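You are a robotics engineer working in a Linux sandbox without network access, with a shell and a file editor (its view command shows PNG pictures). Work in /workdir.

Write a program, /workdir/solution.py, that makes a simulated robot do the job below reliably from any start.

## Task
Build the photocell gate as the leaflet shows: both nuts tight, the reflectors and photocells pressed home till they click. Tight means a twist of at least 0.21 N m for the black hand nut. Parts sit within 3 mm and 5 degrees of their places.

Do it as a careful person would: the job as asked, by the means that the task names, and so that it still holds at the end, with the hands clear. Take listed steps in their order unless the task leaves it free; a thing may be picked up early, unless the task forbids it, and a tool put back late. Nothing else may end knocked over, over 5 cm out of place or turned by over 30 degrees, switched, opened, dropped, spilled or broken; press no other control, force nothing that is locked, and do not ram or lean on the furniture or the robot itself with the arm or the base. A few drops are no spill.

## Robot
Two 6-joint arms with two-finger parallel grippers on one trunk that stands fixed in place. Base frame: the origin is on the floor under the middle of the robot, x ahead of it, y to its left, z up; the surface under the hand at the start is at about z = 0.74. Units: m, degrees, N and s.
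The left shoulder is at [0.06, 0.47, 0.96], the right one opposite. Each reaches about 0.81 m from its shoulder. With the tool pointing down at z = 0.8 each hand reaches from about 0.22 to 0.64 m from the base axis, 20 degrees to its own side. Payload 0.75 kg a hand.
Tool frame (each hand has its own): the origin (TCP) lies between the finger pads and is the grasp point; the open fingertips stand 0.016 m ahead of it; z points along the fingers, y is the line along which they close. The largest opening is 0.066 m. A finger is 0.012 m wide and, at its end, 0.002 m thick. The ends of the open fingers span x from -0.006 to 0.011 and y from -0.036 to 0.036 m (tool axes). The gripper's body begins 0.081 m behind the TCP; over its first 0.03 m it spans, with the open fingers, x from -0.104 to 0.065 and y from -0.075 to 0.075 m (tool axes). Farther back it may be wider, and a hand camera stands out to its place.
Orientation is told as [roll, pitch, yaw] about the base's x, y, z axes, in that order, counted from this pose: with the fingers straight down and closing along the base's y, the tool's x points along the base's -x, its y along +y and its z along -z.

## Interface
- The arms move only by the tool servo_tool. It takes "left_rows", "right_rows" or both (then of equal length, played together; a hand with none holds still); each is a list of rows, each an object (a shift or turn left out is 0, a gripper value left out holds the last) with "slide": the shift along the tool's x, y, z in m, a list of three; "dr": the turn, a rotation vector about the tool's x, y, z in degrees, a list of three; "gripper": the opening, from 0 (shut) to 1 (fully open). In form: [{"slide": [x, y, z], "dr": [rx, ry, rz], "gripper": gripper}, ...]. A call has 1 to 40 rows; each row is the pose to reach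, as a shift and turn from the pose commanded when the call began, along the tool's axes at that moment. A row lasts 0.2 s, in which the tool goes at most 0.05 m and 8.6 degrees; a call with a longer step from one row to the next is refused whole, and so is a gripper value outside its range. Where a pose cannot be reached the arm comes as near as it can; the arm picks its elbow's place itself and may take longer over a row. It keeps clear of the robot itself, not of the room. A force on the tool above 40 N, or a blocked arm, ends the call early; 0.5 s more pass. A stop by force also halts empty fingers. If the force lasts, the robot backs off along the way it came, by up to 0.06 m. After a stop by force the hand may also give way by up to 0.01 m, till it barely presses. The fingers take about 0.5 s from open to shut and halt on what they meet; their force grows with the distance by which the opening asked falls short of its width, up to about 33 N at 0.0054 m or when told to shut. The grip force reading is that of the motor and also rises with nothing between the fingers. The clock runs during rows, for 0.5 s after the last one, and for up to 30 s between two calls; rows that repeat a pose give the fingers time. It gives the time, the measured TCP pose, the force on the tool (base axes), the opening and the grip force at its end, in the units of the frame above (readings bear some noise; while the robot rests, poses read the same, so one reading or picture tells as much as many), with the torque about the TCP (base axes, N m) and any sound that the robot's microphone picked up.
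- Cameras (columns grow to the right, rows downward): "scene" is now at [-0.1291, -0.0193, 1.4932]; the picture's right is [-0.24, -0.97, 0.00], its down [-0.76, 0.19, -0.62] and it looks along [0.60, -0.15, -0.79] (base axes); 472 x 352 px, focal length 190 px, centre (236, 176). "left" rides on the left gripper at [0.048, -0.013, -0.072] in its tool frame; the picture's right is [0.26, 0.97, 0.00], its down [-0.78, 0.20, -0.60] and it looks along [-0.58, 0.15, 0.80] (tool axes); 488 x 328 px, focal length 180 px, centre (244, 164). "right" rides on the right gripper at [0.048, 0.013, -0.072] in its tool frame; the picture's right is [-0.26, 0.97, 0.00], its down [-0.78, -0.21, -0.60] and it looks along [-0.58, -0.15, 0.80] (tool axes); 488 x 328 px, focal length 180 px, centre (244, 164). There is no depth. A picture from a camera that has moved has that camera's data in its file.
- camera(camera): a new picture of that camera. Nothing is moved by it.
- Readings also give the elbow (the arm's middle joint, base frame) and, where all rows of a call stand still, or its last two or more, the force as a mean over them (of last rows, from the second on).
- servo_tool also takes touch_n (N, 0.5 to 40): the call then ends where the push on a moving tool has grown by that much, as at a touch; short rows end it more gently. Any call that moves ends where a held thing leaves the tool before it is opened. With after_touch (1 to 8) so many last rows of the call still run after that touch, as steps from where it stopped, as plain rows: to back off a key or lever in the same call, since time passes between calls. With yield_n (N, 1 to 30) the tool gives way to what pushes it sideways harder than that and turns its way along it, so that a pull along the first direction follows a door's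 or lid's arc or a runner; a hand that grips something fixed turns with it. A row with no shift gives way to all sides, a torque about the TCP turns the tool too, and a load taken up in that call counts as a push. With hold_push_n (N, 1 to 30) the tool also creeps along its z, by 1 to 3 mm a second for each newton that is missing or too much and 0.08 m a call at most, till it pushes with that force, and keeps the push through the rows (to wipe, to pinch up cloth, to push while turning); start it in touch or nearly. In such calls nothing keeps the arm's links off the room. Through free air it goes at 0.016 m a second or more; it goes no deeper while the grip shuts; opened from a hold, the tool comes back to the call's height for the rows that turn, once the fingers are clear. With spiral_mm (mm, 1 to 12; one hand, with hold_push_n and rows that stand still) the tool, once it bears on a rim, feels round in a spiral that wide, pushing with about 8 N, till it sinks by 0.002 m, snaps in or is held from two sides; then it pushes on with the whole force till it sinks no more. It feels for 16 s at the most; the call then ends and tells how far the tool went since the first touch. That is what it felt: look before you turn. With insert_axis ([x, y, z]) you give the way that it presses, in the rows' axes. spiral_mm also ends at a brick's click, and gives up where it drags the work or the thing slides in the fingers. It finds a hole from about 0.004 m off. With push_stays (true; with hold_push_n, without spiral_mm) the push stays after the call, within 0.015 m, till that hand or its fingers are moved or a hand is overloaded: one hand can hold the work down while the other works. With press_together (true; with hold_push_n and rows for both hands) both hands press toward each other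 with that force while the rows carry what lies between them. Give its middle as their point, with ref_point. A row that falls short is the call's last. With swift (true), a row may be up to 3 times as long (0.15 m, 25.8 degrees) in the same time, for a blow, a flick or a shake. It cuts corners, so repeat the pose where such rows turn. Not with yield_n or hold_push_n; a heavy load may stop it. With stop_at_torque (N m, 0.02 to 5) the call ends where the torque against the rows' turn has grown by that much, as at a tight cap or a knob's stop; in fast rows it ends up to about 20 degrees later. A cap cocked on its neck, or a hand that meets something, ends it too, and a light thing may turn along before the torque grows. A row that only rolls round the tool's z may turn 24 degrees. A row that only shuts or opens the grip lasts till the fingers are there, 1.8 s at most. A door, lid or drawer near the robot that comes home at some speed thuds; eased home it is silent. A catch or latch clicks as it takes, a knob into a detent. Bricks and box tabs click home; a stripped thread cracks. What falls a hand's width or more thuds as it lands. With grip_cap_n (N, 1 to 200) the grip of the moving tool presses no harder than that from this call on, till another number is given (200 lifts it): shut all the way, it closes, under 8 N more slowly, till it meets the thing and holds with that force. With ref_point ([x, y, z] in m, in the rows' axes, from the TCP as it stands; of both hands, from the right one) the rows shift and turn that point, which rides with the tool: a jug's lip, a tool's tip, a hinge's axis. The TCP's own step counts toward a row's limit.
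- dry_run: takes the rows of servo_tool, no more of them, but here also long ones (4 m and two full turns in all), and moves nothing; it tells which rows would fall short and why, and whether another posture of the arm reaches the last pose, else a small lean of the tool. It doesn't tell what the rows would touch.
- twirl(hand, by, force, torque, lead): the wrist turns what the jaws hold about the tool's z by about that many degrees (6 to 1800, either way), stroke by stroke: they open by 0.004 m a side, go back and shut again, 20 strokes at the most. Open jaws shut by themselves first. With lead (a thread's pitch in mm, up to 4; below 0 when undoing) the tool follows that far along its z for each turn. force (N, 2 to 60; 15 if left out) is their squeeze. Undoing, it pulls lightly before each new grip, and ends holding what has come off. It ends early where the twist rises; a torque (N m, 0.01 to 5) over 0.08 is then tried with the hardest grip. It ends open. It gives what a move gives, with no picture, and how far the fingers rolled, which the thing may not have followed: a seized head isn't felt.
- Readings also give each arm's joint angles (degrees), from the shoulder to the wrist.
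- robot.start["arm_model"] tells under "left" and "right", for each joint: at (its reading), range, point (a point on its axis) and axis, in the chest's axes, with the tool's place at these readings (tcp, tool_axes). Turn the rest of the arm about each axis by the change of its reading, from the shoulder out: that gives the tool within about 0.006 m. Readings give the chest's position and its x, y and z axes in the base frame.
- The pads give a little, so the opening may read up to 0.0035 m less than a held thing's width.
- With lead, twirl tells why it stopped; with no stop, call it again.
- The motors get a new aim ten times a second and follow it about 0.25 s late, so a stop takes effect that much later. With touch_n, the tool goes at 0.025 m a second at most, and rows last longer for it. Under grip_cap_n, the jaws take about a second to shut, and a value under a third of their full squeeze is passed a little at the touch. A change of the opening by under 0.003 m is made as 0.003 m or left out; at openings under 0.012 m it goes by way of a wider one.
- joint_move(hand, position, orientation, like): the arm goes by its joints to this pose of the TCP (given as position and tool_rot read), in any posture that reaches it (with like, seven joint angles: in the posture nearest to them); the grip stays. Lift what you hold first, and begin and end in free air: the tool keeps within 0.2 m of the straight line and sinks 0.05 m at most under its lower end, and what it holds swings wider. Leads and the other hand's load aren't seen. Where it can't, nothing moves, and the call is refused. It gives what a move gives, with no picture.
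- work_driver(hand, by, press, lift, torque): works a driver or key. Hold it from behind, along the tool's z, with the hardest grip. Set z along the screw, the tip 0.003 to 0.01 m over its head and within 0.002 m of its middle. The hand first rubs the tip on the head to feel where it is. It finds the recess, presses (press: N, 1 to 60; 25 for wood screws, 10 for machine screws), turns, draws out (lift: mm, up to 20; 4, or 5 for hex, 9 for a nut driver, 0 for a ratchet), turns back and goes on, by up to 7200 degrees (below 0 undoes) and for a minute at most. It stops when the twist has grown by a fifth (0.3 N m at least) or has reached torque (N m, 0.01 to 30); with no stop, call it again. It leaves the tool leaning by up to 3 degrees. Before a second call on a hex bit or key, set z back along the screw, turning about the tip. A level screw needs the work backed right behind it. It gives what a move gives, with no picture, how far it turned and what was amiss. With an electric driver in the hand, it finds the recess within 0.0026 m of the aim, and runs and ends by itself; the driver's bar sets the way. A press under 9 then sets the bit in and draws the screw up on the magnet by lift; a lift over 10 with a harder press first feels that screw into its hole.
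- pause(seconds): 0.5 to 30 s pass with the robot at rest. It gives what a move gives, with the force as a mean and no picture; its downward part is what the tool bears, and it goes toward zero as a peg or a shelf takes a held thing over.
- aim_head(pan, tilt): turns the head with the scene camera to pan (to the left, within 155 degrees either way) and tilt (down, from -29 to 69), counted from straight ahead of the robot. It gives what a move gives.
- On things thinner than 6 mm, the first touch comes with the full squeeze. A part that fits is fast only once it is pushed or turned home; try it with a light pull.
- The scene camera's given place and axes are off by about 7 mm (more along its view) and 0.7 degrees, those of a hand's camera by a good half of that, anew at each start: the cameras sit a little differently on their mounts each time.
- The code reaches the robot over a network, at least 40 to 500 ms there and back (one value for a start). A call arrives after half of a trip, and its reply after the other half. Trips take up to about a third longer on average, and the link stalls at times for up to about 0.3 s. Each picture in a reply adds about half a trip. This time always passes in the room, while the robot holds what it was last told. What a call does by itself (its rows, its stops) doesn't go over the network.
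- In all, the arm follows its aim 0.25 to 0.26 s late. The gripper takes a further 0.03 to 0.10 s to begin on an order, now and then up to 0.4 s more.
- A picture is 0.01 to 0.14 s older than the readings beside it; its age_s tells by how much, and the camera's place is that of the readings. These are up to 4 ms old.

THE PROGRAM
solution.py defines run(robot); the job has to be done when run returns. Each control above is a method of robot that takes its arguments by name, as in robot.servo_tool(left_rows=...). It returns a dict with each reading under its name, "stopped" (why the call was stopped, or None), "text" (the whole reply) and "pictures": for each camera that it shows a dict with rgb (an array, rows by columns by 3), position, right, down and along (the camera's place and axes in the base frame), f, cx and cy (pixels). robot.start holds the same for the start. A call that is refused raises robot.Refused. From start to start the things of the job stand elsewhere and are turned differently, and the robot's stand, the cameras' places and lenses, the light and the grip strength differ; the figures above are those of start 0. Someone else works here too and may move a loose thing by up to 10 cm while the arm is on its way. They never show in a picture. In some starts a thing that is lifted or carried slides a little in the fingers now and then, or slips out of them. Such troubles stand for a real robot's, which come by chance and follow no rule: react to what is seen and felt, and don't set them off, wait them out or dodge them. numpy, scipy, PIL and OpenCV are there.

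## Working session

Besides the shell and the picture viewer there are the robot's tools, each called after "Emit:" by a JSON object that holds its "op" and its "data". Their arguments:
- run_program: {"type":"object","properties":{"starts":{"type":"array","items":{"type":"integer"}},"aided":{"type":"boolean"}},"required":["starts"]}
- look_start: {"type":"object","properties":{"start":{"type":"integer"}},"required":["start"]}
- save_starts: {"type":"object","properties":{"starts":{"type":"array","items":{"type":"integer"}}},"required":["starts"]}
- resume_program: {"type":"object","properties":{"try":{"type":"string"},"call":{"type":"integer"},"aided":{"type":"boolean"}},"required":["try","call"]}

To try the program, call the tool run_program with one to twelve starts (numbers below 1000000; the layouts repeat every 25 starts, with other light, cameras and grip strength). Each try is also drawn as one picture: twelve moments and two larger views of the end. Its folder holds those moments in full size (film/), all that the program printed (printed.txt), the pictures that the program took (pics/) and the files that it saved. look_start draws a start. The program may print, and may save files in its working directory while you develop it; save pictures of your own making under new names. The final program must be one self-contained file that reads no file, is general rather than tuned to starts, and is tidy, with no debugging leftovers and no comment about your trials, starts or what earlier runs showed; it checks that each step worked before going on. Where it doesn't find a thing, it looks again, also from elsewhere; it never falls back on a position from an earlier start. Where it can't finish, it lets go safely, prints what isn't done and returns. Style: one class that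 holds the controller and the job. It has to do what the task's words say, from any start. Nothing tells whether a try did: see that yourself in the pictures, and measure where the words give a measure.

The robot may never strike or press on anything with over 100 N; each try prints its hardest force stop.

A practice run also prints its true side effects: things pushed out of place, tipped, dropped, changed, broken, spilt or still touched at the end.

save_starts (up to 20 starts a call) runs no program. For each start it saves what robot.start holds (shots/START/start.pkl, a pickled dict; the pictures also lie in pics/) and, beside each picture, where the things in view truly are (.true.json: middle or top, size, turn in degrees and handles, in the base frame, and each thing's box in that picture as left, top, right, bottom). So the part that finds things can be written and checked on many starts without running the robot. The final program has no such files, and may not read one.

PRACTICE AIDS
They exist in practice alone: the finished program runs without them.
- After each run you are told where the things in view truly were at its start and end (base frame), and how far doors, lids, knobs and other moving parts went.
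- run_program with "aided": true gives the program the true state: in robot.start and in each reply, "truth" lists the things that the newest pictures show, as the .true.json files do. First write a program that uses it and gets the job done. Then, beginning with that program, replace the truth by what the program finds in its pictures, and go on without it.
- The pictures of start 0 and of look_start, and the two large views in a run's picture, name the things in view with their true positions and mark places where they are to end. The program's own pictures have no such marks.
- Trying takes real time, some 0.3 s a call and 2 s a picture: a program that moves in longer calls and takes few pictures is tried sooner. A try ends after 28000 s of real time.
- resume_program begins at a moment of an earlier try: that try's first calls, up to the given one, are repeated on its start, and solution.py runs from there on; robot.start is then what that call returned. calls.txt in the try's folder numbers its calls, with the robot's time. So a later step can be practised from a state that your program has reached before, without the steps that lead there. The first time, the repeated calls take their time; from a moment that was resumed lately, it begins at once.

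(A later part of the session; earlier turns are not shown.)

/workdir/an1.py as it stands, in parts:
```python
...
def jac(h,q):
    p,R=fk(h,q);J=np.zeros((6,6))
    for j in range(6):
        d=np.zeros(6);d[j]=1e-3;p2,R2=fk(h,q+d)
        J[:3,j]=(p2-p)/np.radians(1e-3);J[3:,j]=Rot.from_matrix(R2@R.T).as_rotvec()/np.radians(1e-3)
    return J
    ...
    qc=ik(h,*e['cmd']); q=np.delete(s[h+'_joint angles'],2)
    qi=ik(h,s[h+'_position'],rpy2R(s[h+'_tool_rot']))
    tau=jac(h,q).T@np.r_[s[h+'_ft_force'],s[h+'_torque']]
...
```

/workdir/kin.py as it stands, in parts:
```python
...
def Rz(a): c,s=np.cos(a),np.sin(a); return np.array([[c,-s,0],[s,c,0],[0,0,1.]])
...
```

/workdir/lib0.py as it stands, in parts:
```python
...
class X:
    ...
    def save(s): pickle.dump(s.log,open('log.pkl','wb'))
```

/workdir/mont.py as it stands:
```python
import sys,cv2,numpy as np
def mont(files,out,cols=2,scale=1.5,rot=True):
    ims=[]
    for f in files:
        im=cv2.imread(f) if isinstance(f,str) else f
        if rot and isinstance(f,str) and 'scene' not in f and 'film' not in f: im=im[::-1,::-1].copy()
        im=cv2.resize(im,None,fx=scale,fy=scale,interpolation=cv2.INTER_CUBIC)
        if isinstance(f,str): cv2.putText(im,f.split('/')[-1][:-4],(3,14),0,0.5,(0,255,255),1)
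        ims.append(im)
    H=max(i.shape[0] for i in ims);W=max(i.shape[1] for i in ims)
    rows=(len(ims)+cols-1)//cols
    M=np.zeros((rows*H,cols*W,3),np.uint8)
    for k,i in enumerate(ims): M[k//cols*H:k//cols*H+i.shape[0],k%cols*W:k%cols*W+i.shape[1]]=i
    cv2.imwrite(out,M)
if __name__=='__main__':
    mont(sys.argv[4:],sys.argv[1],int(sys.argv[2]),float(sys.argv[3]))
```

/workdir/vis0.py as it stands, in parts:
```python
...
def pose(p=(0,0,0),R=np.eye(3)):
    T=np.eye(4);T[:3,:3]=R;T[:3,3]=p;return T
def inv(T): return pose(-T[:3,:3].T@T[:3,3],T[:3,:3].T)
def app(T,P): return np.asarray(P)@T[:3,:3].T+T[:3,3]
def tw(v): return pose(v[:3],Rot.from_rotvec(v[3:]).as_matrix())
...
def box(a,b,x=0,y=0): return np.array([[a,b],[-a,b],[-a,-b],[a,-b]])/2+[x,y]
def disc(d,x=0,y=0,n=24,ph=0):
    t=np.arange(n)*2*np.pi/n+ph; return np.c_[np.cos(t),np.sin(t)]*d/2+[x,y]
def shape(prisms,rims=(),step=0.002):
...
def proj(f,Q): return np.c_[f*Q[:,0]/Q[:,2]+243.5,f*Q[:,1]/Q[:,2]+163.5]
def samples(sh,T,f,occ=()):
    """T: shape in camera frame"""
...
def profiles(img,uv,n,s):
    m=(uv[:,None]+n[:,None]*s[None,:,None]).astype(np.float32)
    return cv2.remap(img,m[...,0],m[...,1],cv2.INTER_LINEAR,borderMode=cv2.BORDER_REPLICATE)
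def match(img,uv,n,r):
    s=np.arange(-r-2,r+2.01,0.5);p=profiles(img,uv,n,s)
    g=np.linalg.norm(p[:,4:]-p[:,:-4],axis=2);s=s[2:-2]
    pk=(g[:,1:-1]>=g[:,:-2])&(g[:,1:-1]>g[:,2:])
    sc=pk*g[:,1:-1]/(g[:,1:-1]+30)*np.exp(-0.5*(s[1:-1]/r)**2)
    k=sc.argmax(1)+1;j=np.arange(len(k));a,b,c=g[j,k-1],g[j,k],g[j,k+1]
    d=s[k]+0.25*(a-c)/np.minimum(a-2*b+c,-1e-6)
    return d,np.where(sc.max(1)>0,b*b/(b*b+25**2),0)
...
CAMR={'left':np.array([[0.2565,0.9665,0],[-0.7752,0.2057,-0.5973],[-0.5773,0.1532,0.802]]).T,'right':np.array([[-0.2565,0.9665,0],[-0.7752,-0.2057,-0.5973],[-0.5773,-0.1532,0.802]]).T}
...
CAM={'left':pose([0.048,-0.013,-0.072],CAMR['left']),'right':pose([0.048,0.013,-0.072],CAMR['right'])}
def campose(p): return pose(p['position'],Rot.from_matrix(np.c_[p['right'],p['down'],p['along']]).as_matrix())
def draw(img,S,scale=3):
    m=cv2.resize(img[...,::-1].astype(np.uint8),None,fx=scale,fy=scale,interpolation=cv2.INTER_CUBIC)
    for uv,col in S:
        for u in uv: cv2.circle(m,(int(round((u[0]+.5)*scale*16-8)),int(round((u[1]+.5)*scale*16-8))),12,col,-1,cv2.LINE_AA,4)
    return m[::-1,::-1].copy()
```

View /tmp/m.png

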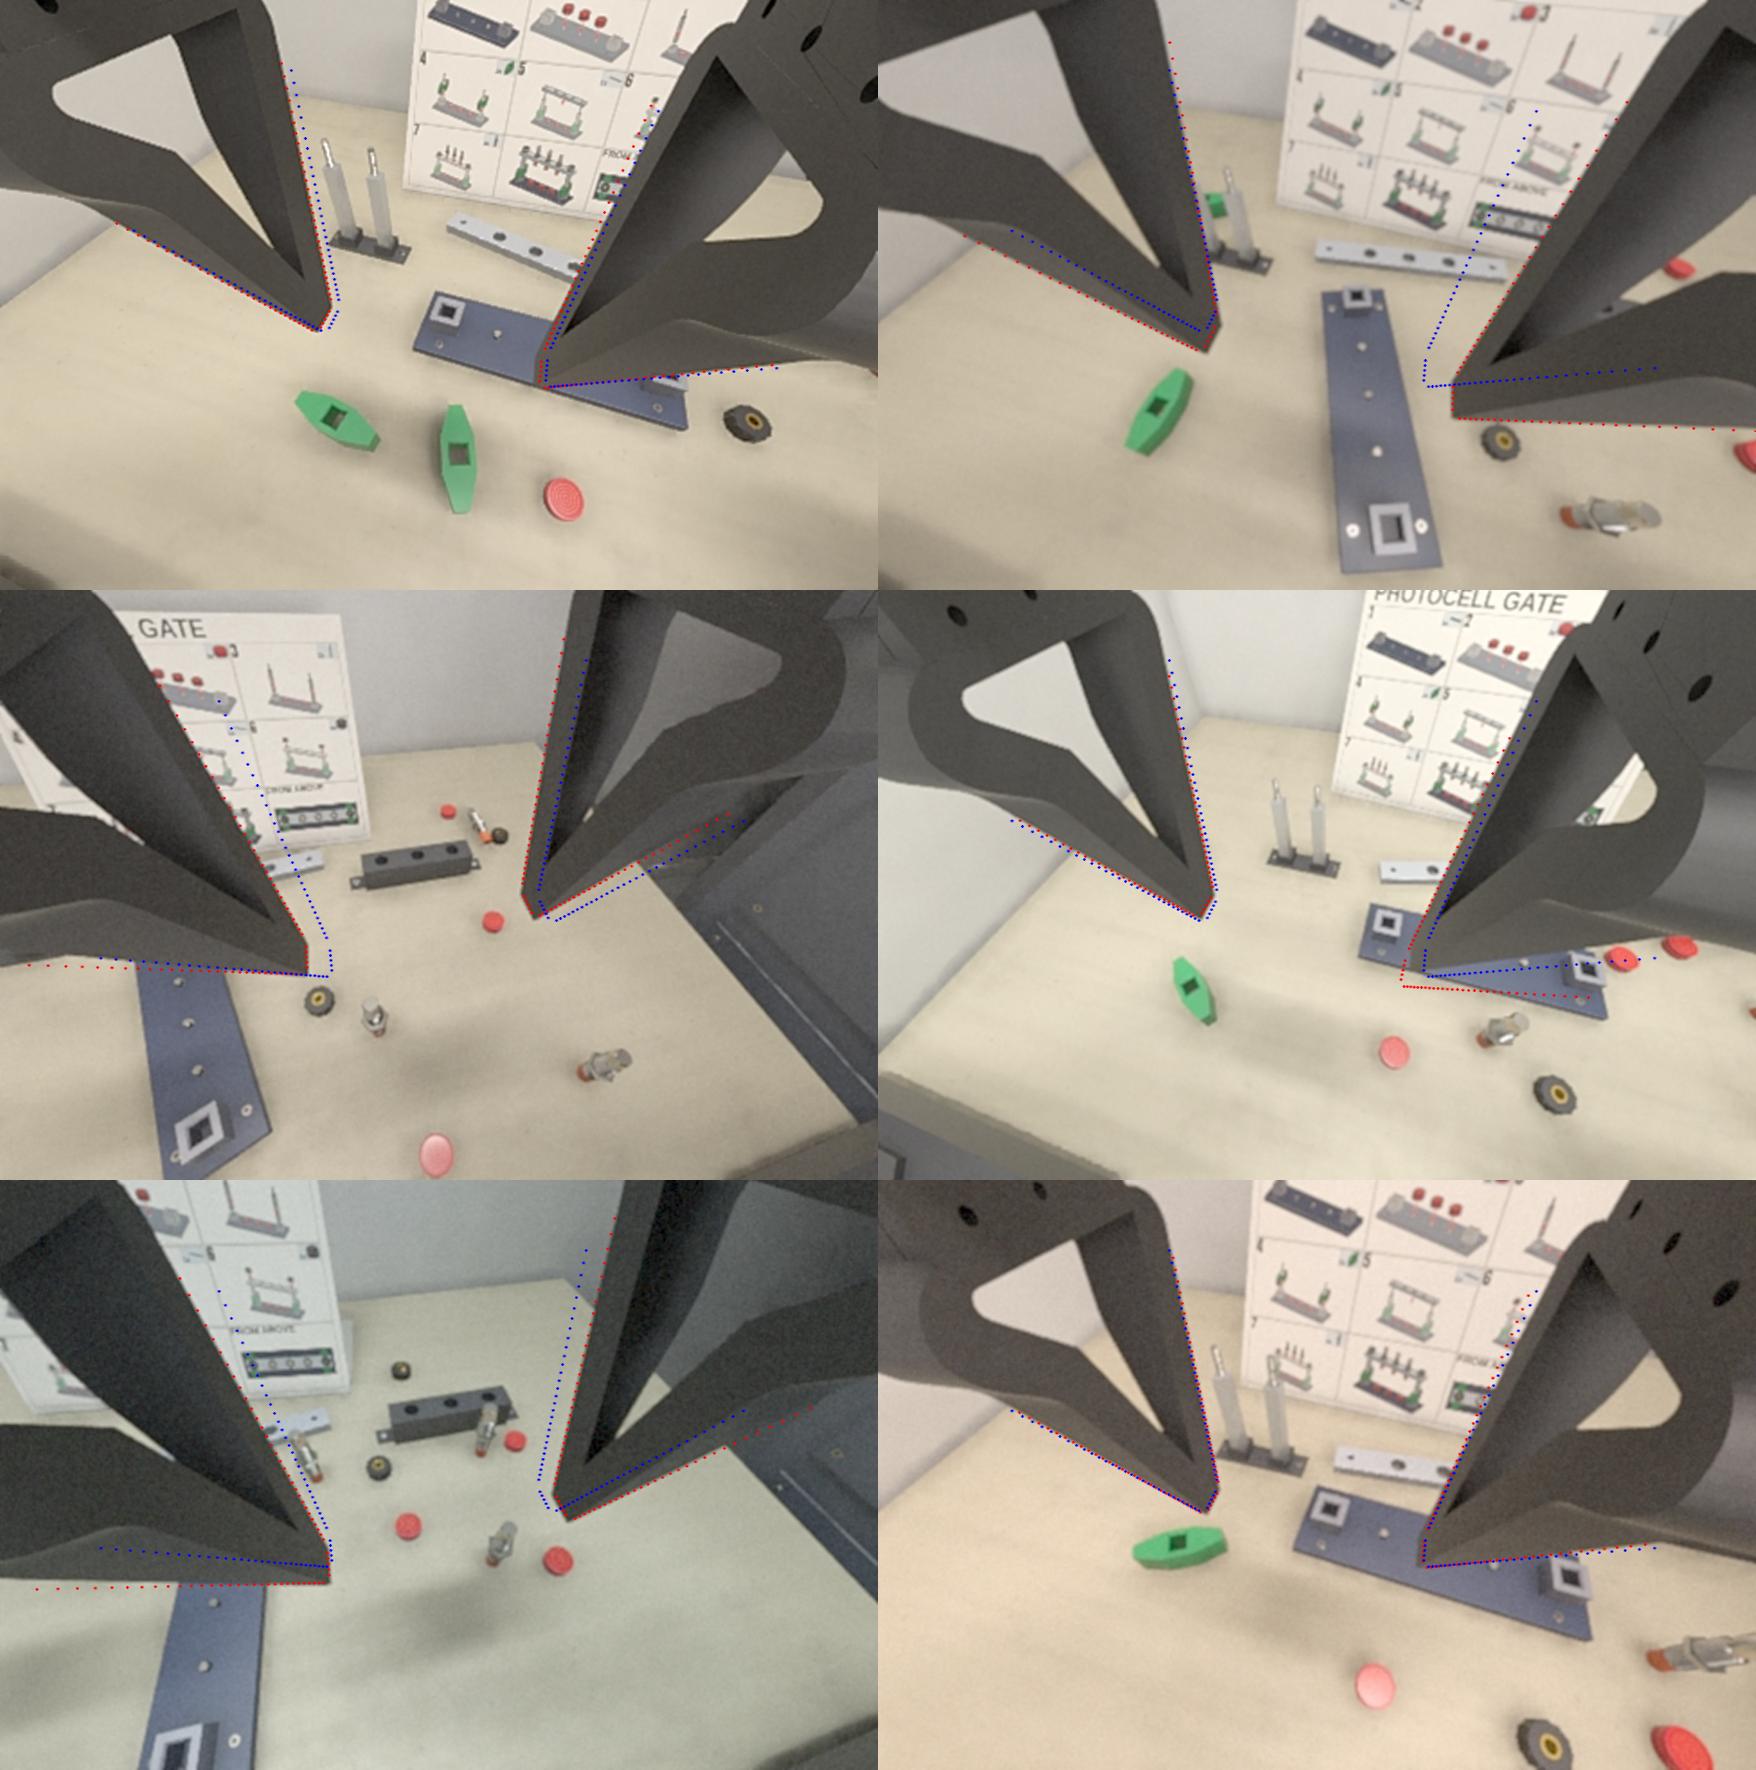

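```bash
cd /workdir; cat > an4.py <<'E'
from vis0 import *
import pickle
np.set_printoptions(linewidth=200,suppress=True,precision=2)
def flines(w,g):
    tn,tf,ko,fb=g.reshape(4,3)
    S=[]
    for s in(1,-1):
        for a,b,n,ins in((tn,tf,6,ko),(tn,ko,24,fb),(tf,fb,24,ko)):
            t=np.linspace(0.2,0.8,n) if n==6 else np.linspace(0.04,0.85,n)
            S.append(np.c_[(a+(b-a)*t[:,None]+[0,w/2,0])*[1,s,1],np.tile(np.r_[(b-a)*[1,s,1],(ins-a)*[1,s,1]],(n,1))])
    return np.vstack(S)
def camT(h,x): return pose(CAM[h][:3,3]+x[:3],CAMR[h]@Rot.from_rotvec(x[3:]).as_matrix())
def fproj(h,x,w,g):
    T=inv(camT(h,x));S=flines(w,g);uv=proj(180.2,app(T,S[:,:3]))
    t=proj(180.2,app(T,S[:,:3]+1e-3*S[:,3:6]))-uv;n=np.c_[t[:,1],-t[:,0]];n/=np.linalg.norm(n,axis=1)[:,None]
    n*=-np.sign(((proj(180.2,app(T,S[:,:3]+1e-3*S[:,6:]))-uv)*n).sum(1))[:,None]
    return uv,n
def fmatch(img,uv,n,r):
    s=np.arange(-r-2,r+2.01,0.5);p=profiles(img,uv,n,s).mean(2)
    g=p[:,4:]-p[:,:-4];s=s[2:-2]
    sc=g[:,1:-1]/(p[:,1:-5]+20)*(g[:,1:-1]>=g[:,:-2])*(g[:,1:-1]>g[:,2:])*np.exp(-0.5*(s[1:-1]/r)**2)
    k=sc.argmax(1)+1;j=np.arange(len(k));a,b,c=g[j,k-1],g[j,k],g[j,k+1]
    ok=(uv>3).all(1)&(uv<[484,324]).all(1)
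    return s[k]+0.25*(a-c)/np.minimum(a-2*b+c,-1e-6),np.clip(b/40,0,1)*ok*(sc.max(1)>0)
GR=np.stack(np.meshgrid(*[np.arange(-12,12.1,1.2)]*3),-1).reshape(-1,3)*1e-3
def coarse(h,img,w,g):
    lg=cv2.GaussianBlur(np.log(img.mean(2)+10),(0,0),2.5);gx=cv2.Sobel(lg,cv2.CV_32F,1,0)/8;gy=cv2.Sobel(lg,cv2.CV_32F,0,1)/8
    uv,n=fproj(h,np.zeros(6),w,g);Q=app(inv(CAM[h]),flines(w,g)[:,:3])[None]-(GR@CAMR[h])[:,None]
    u=proj(180.2,Q.reshape(-1,3)).reshape(len(GR),-1,2).astype(np.float32)
    s=cv2.remap(gx,u,None,cv2.INTER_LINEAR)*n[:,0]+cv2.remap(gy,u,None,cv2.INTER_LINEAR)*n[:,1]
    return np.tanh(s/0.1).mean(1)
def fit(h,views,g):
    x=np.r_[GR[np.argmax(sum(coarse(h,img,w,g) for img,w in views))],0,0,0]
    for r in(6,4,3,2,2,2):
        H=np.diag(1/np.r_[[0.004]*3,[0.005]*3]**2);b=-H@x;M=[]
        for img,w in views:
            uv,n=fproj(h,x,w,g);d,wt=fmatch(img,uv,n,r);wt=wt/(1+(d/(r/3))**2)
            J=np.array([((fproj(h,x+1e-6*e,w,g)[0]-uv)*n).sum(1)/1e-6 for e in np.eye(6)]).T
            H+=J.T@(J*wt[:,None])*4;b+=J.T@(wt*d)*4;M.append((w,uv,n,d,wt,J))
        x=x+np.linalg.solve(H,b)
    return x,M,H
if __name__=='__main__':
    D=[]
    for s in range(40):
        d=pickle.load(open(f'shots/{s}/start.pkl','rb'))
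        for h in('left','right'): D.append((h,[(d['pictures'][h]['rgb'].astype(np.float32),0.0661)]))
    L=[e for e in pickle.load(open('runs/006_start15/log.pkl','rb')) if 'pic' in e and e['tag']=='far']
    for h in('left','right'): D.append((h,[(e['pic']['rgb'].astype(np.float32),e['state'][h+'_gripper_width']) for e in L if e['cam']==h and e['state'][h+'_gripper_width']>0.01][:12]))
    g=np.array([8.91,-0.3,14.29,-1.03,-0.28,13.82,21.23,21.75,-40.09,-17.33,0.4,-58.28])*1e-3
    for it in range(4):
        F=[fit(h,v,g) for h,v in D]
        X=np.array([f[0] for f in F]);print('meanL',X[:80:2].mean(0)*1e3,'R',X[1:80:2].mean(0)*1e3,'sd',X[:80].std(0)*1e3,'res',np.sort([np.median(abs(f[1][0][3])) for f in F])[[0,20,40,60,76,78,79,80,81]])
        A=np.eye(12)/0.003**2;B=np.zeros(12)
        for (h,_),(x,M,H) in zip(D,F):
            C=np.zeros((6,12))
            for w,uv,n,d,wt,J in M:
                K=np.array([((fproj(h,x,w,g+1e-6*e)[0]-fproj(h,x,w,g)[0])*n).sum(1)/1e-6 for e in np.eye(12)]).T
                A+=K.T@(K*wt[:,None])*4;B+=K.T@(wt*d)*4;C+=J.T@(K*wt[:,None])*4
            A-=C.T@np.linalg.solve(H,C)
        g=g+np.linalg.solve(A,B);print(g*1e3)
    print(X[[0,1,2,3,4,5,6,7,30,31,80,81]]*1e3); np.save('he.npy',X)
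E
time python3 an4.py
```

```text
meanL [ 0.3   0.87  1.06 -7.85  1.41  0.36] R [ 1.08 -0.74  1.11 -2.8  -0.43  0.48] sd [2.55 2.22 3.31 5.25 4.51 4.8 ] res [0.16 0.22 0.28 0.33 0.47 0.47 0.5  0.52 0.53]
[-59.42  -0.19  12.99 -69.48  -0.14  12.95 -43.83  29.53 -58.78 -81.93   0.21 -48.27]
meanL [ 0.91  2.25  3.27  0.64 -2.31 -3.67] R [-2.1  -2.89 -0.24  0.58  0.57  1.84] sd [9.51 8.53 8.78 2.4  4.54 6.1 ] res [0.67 1.12 1.26 1.36 1.5  1.51 1.52 1.61 1.61]
[-53.04  -0.47   9.68 -61.6   -0.48   8.49 -38.66  28.54 -59.08 -77.99   0.62 -48.45]
meanL [-0.29  3.39  1.37  0.46 -2.12 -4.39] R [-4.81 -3.9  -0.67  0.64  0.87  2.68] sd [9.72 9.51 8.47 2.91 4.32 7.2 ] res [0.62 1.08 1.22 1.31 1.48 1.5  1.51 1.51 1.71]
[-47.91  -0.79  -2.7  -55.33  -0.91  -4.24 -35.86  24.7  -62.1  -71.25   0.54 -49.38]
meanL [-2.36  5.64 -2.71  1.16 -2.95 -6.73] R [-5.19 -5.52 -1.06  1.67  1.45  4.33] sd [10.06  9.93  8.56  3.21  4.3   8.65] res [0.67 1.07 1.2  1.28 1.48 1.5  1.51 1.6  1.63]
[-32.09  -0.92  -1.53 -38.81  -1.15  -3.36 -20.36  24.49 -60.25 -55.48   0.54 -50.83]
[[-13.03  11.88  12.87   6.08  -9.32 -18.51]
 [ 13.05   3.45  11.65   3.97   0.3    1.13]
 [ 11.37   0.32  -8.4    1.74  -5.7  -11.16]
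 [-13.16  11.55  -6.61   1.55   5.3    1.7 ]
 [-11.92  10.68 -13.11   3.18  -5.87 -12.8 ]
 [-13.35   6.61  -2.15  -2.81  -0.25  -3.78]
 [-13.62  12.18 -10.46   3.45  -9.46 -18.98]
 [ 13.43   8.08  -7.82   1.46   2.55   1.61]
 [ 13.78   9.31 -12.01  -2.6   -0.71  -2.06]
 [-13.97 -13.21   9.89   6.81   3.59  10.97]
 [-10.85  11.12  -3.36  -4.52   7.1   -0.8 ]
 [-12.02  -9.67  10.98  -8.58 -16.1   13.53]]
real	0m24.063s
user	0m23.357s
sys	0m2.710s
```

```bash
cd /workdir; python3 - <<'E'
s=open('an4.py').read()
s=s.replace("        x=x+np.linalg.solve(H,b)\n    return x,M,H","        dx=np.linalg.solve(H,b);x=x+dx\n    M=[(w,uv,n,d-J@dx,wt,J) for w,uv,n,d,wt,J in M]\n    return x,M,H")
s=s.replace("range(4):","range(6):")
open('an4.py','w').write(s)
E
time python3 an4.py
```

```text
meanL [ 0.3   0.87  1.06 -7.85  1.41  0.36] R [ 1.08 -0.74  1.11 -2.8  -0.43  0.48] sd [2.55 2.22 3.31 5.25 4.51 4.8 ] res [0.16 0.22 0.26 0.31 0.42 0.47 0.48 0.53 0.59]
[  8.05  -0.03  14.95  -2.1    0.08  14.98  19.95  24.65 -42.21 -18.81   1.54 -55.08]
meanL [-0.46  1.41 -0.45  0.94 -6.14 -0.13] R [ 0.43 -1.24 -0.07  3.7   6.79  1.46] sd [2.66 2.53 3.38 4.37 7.86 4.48] res [0.11 0.18 0.22 0.26 0.33 0.35 0.35 0.36 0.37]
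[  7.53   0.22  16.26  -2.43   0.    15.57  19.85  26.76 -44.13 -21.39   3.74 -50.07]
meanL [-0.53  1.38 -0.57  2.32 -8.67 -1.17] R [ 0.45 -1.19  0.04  3.29  9.14  2.44] sd [2.71 2.5  3.46 3.59 9.61 4.64] res [0.11 0.16 0.18 0.2  0.25 0.26 0.26 0.27 0.29]
[  7.31   0.47  17.21  -2.39  -0.06  15.81  19.7   27.53 -44.01 -24.3    5.65 -48.85]
meanL [-0.42  0.51 -0.43  0.28 -2.24 -0.99] R [ 0.61 -0.25  0.25  0.47  2.05  2.35] sd [2.77 2.29 3.53 3.68 3.81 4.58] res [0.08 0.1  0.11 0.13 0.15 0.16 0.16 0.16 0.19]
[  7.19   0.57  17.54  -2.47  -0.01  16.01  19.5   27.95 -43.83 -25.54   6.38 -48.38]
meanL [-0.45  0.06 -0.42 -0.34  1.23 -0.72] R [ 0.58  0.21  0.27 -0.19 -1.52  2.05] sd [2.8  2.33 3.55 3.7  3.35 4.51] res [0.07 0.09 0.1  0.12 0.13 0.14 0.14 0.14 0.15]
[  7.11   0.61  17.66  -2.53   0.01  16.07  19.43  28.03 -43.75 -25.77   6.5  -48.32]
meanL [-0.48  0.01 -0.4  -0.4   1.61 -0.68] R [ 0.55  0.27  0.29 -0.22 -1.98  1.98] sd [2.8  2.35 3.56 3.69 3.56 4.48] res [0.07 0.09 0.1  0.12 0.14 0.14 0.14 0.14 0.14]
[  7.1    0.63  17.7   -2.54   0.02  16.09  19.42  28.04 -43.75 -25.83   6.52 -48.38]
[[-0.9  -2.54 -0.   -2.14 -6.31 -7.34]
 [ 2.5  -1.07 -5.74  1.06 -1.03  3.33]
 [-8.87  5.67  5.77 -5.58  2.82 -3.79]
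 [ 0.09 -4.86  3.05 -0.57 -6.8   1.32]
 [ 1.55 -3.59 -2.17 -1.97  0.65  0.72]
 [ 1.61 -4.04  2.81 -6.66 -2.54 -3.86]
 [ 2.26 -1.58 -0.57 -0.68 -0.05  2.6 ]
 [-7.39  0.77  5.86 -2.03 -1.52  5.  ]
 [-2.31  2.95  1.24  7.21  3.96 -3.51]
 [ 0.34  1.66  2.91  2.63 -5.85  6.63]
 [-2.4   2.96  1.3   8.07  4.   -3.53]
 [ 0.42  1.64  2.97  1.94 -5.34  7.27]]
real	0m36.512s
user	0m35.225s
sys	0m4.297s
```

```bash
cd /workdir; cat >> vis0.py <<'E'
FG=np.array([7.1,0.63,17.7,-2.54,0.02,16.09,19.42,28.04,-43.75,-25.83,6.52,-48.38])*1e-3
def finger(w):
    A=np.array([[7.5,0,16.3],[-2.5,0,16.1],[7.5,1,16.3],[-2.5,1,16.1],[19,5,-40],[19.5,23,-39],[-20,0,-58],[-20,25,-58],[19,6,-60],[19,25,-60]])*1e-3
    B=np.array([[x,y,z] for x,z in [(19.5,-38.5),(24.5,-43.5),(26.5,-49.5),(24.5,-56.5),(19.5,-60),(19.5,-85),(-22,-85),(-20,-57)] for y in(5,25.5)])*1e-3
    return [np.unique(ConvexHull((H+[0,w/2,0])*[1,s,1]).equations.round(7),axis=0) for H in (A,B) for s in(1,-1)]
def jac(f,Q,n):
    a=np.c_[f*n/Q[:,2:],-f*(n*Q[:,:2]).sum(1)/Q[:,2]**2]
    return np.c_[a,np.cross(Q,a)]
E
cat > an6.py <<'E'
from vis0 import *
import an4,pickle,sys
from mont import mont
np.set_printoptions(linewidth=200,suppress=True,precision=2)
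DIM=dict(bL=.27,bW=.08,bT=.012,sx=.11,so=.029,sh=.038,si=.019,px=.05,pd=.008,ph=.020,wx=.11,wy=.028,wd=.008,
 gL=.08,gW=.028,gE=.012,gM=.028,gH=.03,gi=.018, cL=.252,cW=.032,cT=.015,cx=.11,cd=.010,cb=.019,cp=.05)
def models(d):
    d=NS(**d)
    base=shape([(box(d.bL,d.bW),0,d.bT,0)]+[(box(d.so,d.so,s*d.sx),d.bT,d.sh,1) for s in(1,-1)]+[(disc(d.pd,s*d.px,n=12),d.bT,d.ph,0) for s in(1,0,-1)],[(box(d.si,d.si,s*d.sx),d.sh) for s in(1,-1)]+[(disc(d.wd,s*d.wx,t*d.wy,n=12),d.bT+0.0005) for s in(1,-1) for t in(1,-1)])
    q=np.array([[d.gW,d.gM],[d.gE,d.gL],[-d.gE,d.gL],[-d.gW,d.gM]])/2
    block=shape([(np.vstack([q,-q]),0,d.gH,0)],[(box(d.gi,d.gi),d.gH)])
    bar=shape([(box(d.cL,d.cW),0,d.cT,0)],[(disc(d.cd,s*d.cx,n=12),d.cT) for s in(1,-1)]+[(disc(d.cb,s*d.cp),d.cT) for s in(1,0,-1)])
    return {'gate base':base,'guide block':block,'cross bar':bar}
def tpose(t): return pose([t['centre'][0],t['centre'][1],.74],Rz(np.radians(t['yaw'])))
def fitpic(img,C,w,he,objs,M,coarse=True,radii=(8,5,3,2,1.5,1.5)):
    f=180.2;fing=(finger(w),inv(he),0.001)
    def S(C):
        T=[inv(C)@To for n,To in objs]
        return [(M[n],T[k],samples(M[n],T[k],f,[fing]+[(M[m].planes,T[j],0.001) for j,(m,_) in enumerate(objs) if j!=k])) for k,(n,_) in enumerate(objs)]
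    if coarse:
        g=cv2.GaussianBlur(np.log(img+10),(0,0),2.);gx=cv2.Sobel(g,cv2.CV_32F,1,0)/8;gy=cv2.Sobel(g,cv2.CV_32F,0,1)/8
        ss=S(C);Q=np.vstack([app(T,sh.P[s.i]) for sh,T,s in ss])[::2];n=np.vstack([s.n for _,_,s in ss])[::2];wt=np.concatenate([s.w for _,_,s in ss])[::2]
        G=np.radians(np.stack(np.meshgrid(np.arange(-8,8.1,.6),np.arange(-8,8.1,.6),np.arange(-4,4.1,1.3)),-1).reshape(-1,3))
        u=proj(f,(Q[None]+np.cross(G[:,None],Q[None])).reshape(-1,3)).reshape(len(G),-1,2).astype(np.float32)
        s=np.linalg.norm(cv2.remap(gx,u,None,1)*n[:,0,None]+cv2.remap(gy,u,None,1)*n[:,1,None],axis=2)
        C=C@inv(tw(np.r_[0,0,0,G[np.argmax(np.tanh(s/.15)@wt)]]))
    x=np.zeros(6)
    for r in radii:
        H=np.diag(1/np.r_[[0.01]*3,[0.03]*3]**2);b=-H@x;out=[]
        for sh,T,s in S(C):
            if not len(s.i): out.append(None);continue
            d,wt=match(img,s.uv,s.n,r);wt=wt*s.w/(1+(d/(r/3))**2);J=jac(f,app(T,sh.P[s.i]),s.n)
            H+=J.T@(J*wt[:,None])*4;b+=J.T@(wt*d)*4;out.append((s,d,wt,J,T))
        dx=np.linalg.solve(H,b);x+=dx;C=C@inv(tw(dx))
    return C,[o and (o[0],o[1]-o[3]@dx,o[2],o[3],o[4]) for o in out],H
if __name__=='__main__':
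    L=[e for e in pickle.load(open('runs/006_start15/log.pkl','rb')) if 'pic' in e]
    HE={h:an4.camT(h,an4.fit(h,[(e['pic']['rgb'].astype(np.float32),.0661) for e in L if e['cam']==h and e['state'][h+'_gripper_width']>.065][:4],FG)[0]) for h in CAM}
    objs=[(t['name'],tpose(t)) for t in pickle.load(open('runs/006_start15/log.pkl','rb'))[1]['truth'] if t['name'] in('gate base','guide block','cross bar')]
    F=[e for e in L if e['tag']!='ramp'];dim=dict(DIM);K=list(dim)
    for e in L:
        h=e['cam'];e['he']=HE[h];e['tool']=pose(e['state'][h+'_position'],campose(e['pic'])[:3,:3]@CAMR[h].T);e['C']=e['tool']@HE[h];e['img']=e['pic']['rgb'].astype(np.float32)
    for it in range(7):
        M=models(dim);Md=[models({**dim,k:dim[k]+1e-7}) for k in K];n=len(K)+3*len(objs)
        A=np.eye(n)/0.002**2;A[len(K)+2::3,len(K)+2::3]/=50;B=np.zeros(n)
        for k in('bL','bW','sh','gL','gW','gH','cL','cW','cT'): A[K.index(k),K.index(k)]=1/0.0002**2;B[K.index(k)]=(DIM[k]-dim[k])/0.0002**2
        A[len(K):len(K)+3,len(K):len(K)+3]*=1e6
        for e in F:
            h=e['cam'];e['C'],out,H=fitpic(e['img'],e['C'],e['state'][h+'_gripper_width'],HE[h],objs,M,it<2,(8,5,3,2,1.5) if it<3 else (2,1.5));Cx=np.zeros((6,n));e['out']=out
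            for k,o in enumerate(out):
                if not o: continue
                s,d,wt,J,T=o;nm=objs[k][0];P=M[nm].P[s.i];Z=np.zeros((len(d),n));a=J[:,:3]@T[:3,:3]
                for j,m in enumerate(Md):
                    if m[nm].P.shape==M[nm].P.shape: Z[:,j]=((m[nm].P[s.i]-P)*a).sum(1)/1e-7
                Z[:,len(K)+3*k:len(K)+3*k+3]=np.c_[a[:,:2],np.cross(P,a)[:,2]]
                A+=Z.T@(Z*wt[:,None])*4;B+=Z.T@(wt*d)*4;Cx+=J.T@(Z*wt[:,None])*4
            A-=Cx.T@np.linalg.solve(H,Cx)
        v=np.linalg.solve(A,B)
        for j,k in enumerate(K): dim[k]+=v[j]
        objs=[(nm,T@pose([*v[len(K)+3*k:len(K)+3*k+2],0],Rz(v[len(K)+3*k+2]))) for k,(nm,T) in enumerate(objs)]
        print({k:round(float(dim[k])*1e3,2) for k in K})
    ims=[draw(e['img'],[(o[0].uv,(0,0,255)) for o in e['out'] if o],2) for e in F[:1]+F[1::11]]
    mont(ims,'/tmp/m.png',2,1)
    for e in L:
        h=e['cam']
        if e['tag']=='ramp': e['C']=e['tool']@inv(F[0]['tool'])@F[0]['C']
        e['C'],out,H=fitpic(e['img'],e['C'],e['state'][h+'_gripper_width'],HE[h],objs,models(dim),False);e['H']=H
        e['res']=np.median(np.abs(np.concatenate([o[1] for o in out if o])));e.pop('out',0);e.pop('img')
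    pickle.dump((L,objs,dim),open('fit15.pkl','wb'))
E
time python3 an6.py
```

```text
{'bL': 269.82, 'bW': 79.84, 'bT': 12.24, 'sx': 109.37, 'so': 29.55, 'sh': 37.68, 'si': 18.59, 'px': 50.31, 'pd': 7.66, 'ph': 19.82, 'wx': 109.54, 'wy': 28.02, 'wd': 7.8, 'gL': 79.92, 'gW': 27.91, 'gE': 11.89, 'gM': 28.46, 'gH': 29.72, 'gi': 17.57, 'cL': 252.42, 'cW': 31.73, 'cT': 14.76, 'cx': 108.93, 'cd': 8.65, 'cb': 18.55, 'cp': 51.36}
{'bL': 269.8, 'bW': 79.67, 'bT': 12.4, 'sx': 108.88, 'so': 29.92, 'sh': 37.27, 'si': 18.54, 'px': 50.72, 'pd': 7.34, 'ph': 19.67, 'wx': 109.04, 'wy': 28.08, 'wd': 7.82, 'gL': 79.98, 'gW': 27.99, 'gE': 11.98, 'gM': 28.36, 'gH': 29.57, 'gi': 17.37, 'cL': 252.53, 'cW': 31.84, 'cT': 14.69, 'cx': 108.65, 'cd': 8.66, 'cb': 18.55, 'cp': 52.09}
{'bL': 269.95, 'bW': 79.55, 'bT': 12.39, 'sx': 108.59, 'so': 30.06, 'sh': 36.93, 'si': 18.55, 'px': 51.12, 'pd': 7.17, 'ph': 19.46, 'wx': 108.67, 'wy': 28.13, 'wd': 7.94, 'gL': 80.0, 'gW': 28.04, 'gE': 12.02, 'gM': 28.36, 'gH': 29.45, 'gi': 17.27, 'cL': 252.46, 'cW': 31.86, 'cT': 14.69, 'cx': 108.49, 'cd': 8.72, 'cb': 18.58, 'cp': 52.2}
{'bL': 270.01, 'bW': 79.51, 'bT': 12.41, 'sx': 108.51, 'so': 30.1, 'sh': 36.88, 'si': 18.56, 'px': 51.45, 'pd': 7.11, 'ph': 19.4, 'wx': 108.54, 'wy': 28.15, 'wd': 8.02, 'gL': 80.02, 'gW': 28.05, 'gE': 12.04, 'gM': 28.37, 'gH': 29.44, 'gi': 17.22, 'cL': 252.39, 'cW': 31.88, 'cT': 14.68, 'cx': 108.41, 'cd': 8.73, 'cb': 18.58, 'cp': 52.21}
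{'bL': 270.04, 'bW': 79.52, 'bT': 12.39, 'sx': 108.45, 'so': 30.13, 'sh': 36.88, 'si': 18.57, 'px': 51.69, 'pd': 7.02, 'ph': 19.48, 'wx': 108.48, 'wy': 28.17, 'wd': 8.06, 'gL': 80.01, 'gW': 28.05, 'gE': 12.04, 'gM': 28.39, 'gH': 29.43, 'gi': 17.21, 'cL': 252.35, 'cW': 31.88, 'cT': 14.67, 'cx': 108.36, 'cd': 8.72, 'cb': 18.58, 'cp': 52.2}
{'bL': 270.05, 'bW': 79.51, 'bT': 12.4, 'sx': 108.43, 'so': 30.14, 'sh': 36.89, 'si': 18.57, 'px': 51.86, 'pd': 6.93, 'ph': 19.59, 'wx': 108.46, 'wy': 28.17, 'wd': 8.08, 'gL': 80.01, 'gW': 28.05, 'gE': 12.05, 'gM': 28.39, 'gH': 29.44, 'gi': 17.19, 'cL': 252.34, 'cW': 31.89, 'cT': 14.65, 'cx': 108.34, 'cd': 8.71, 'cb': 18.57, 'cp': 52.19}
{'bL': 270.05, 'bW': 79.52, 'bT': 12.4, 'sx': 108.41, 'so': 30.14, 'sh': 36.9, 'si': 18.57, 'px': 51.98, 'pd': 6.82, 'ph': 19.7, 'wx': 108.44, 'wy': 28.17, 'wd': 8.09, 'gL': 80.0, 'gW': 28.04, 'gE': 12.04, 'gM': 28.39, 'gH': 29.44, 'gi': 17.19, 'cL': 252.34, 'cW': 31.89, 'cT': 14.65, 'cx': 108.33, 'cd': 8.71, 'cb': 18.57, 'cp': 52.18}
real	0m40.668s
user	0m52.843s
sys	0m2.966s
```

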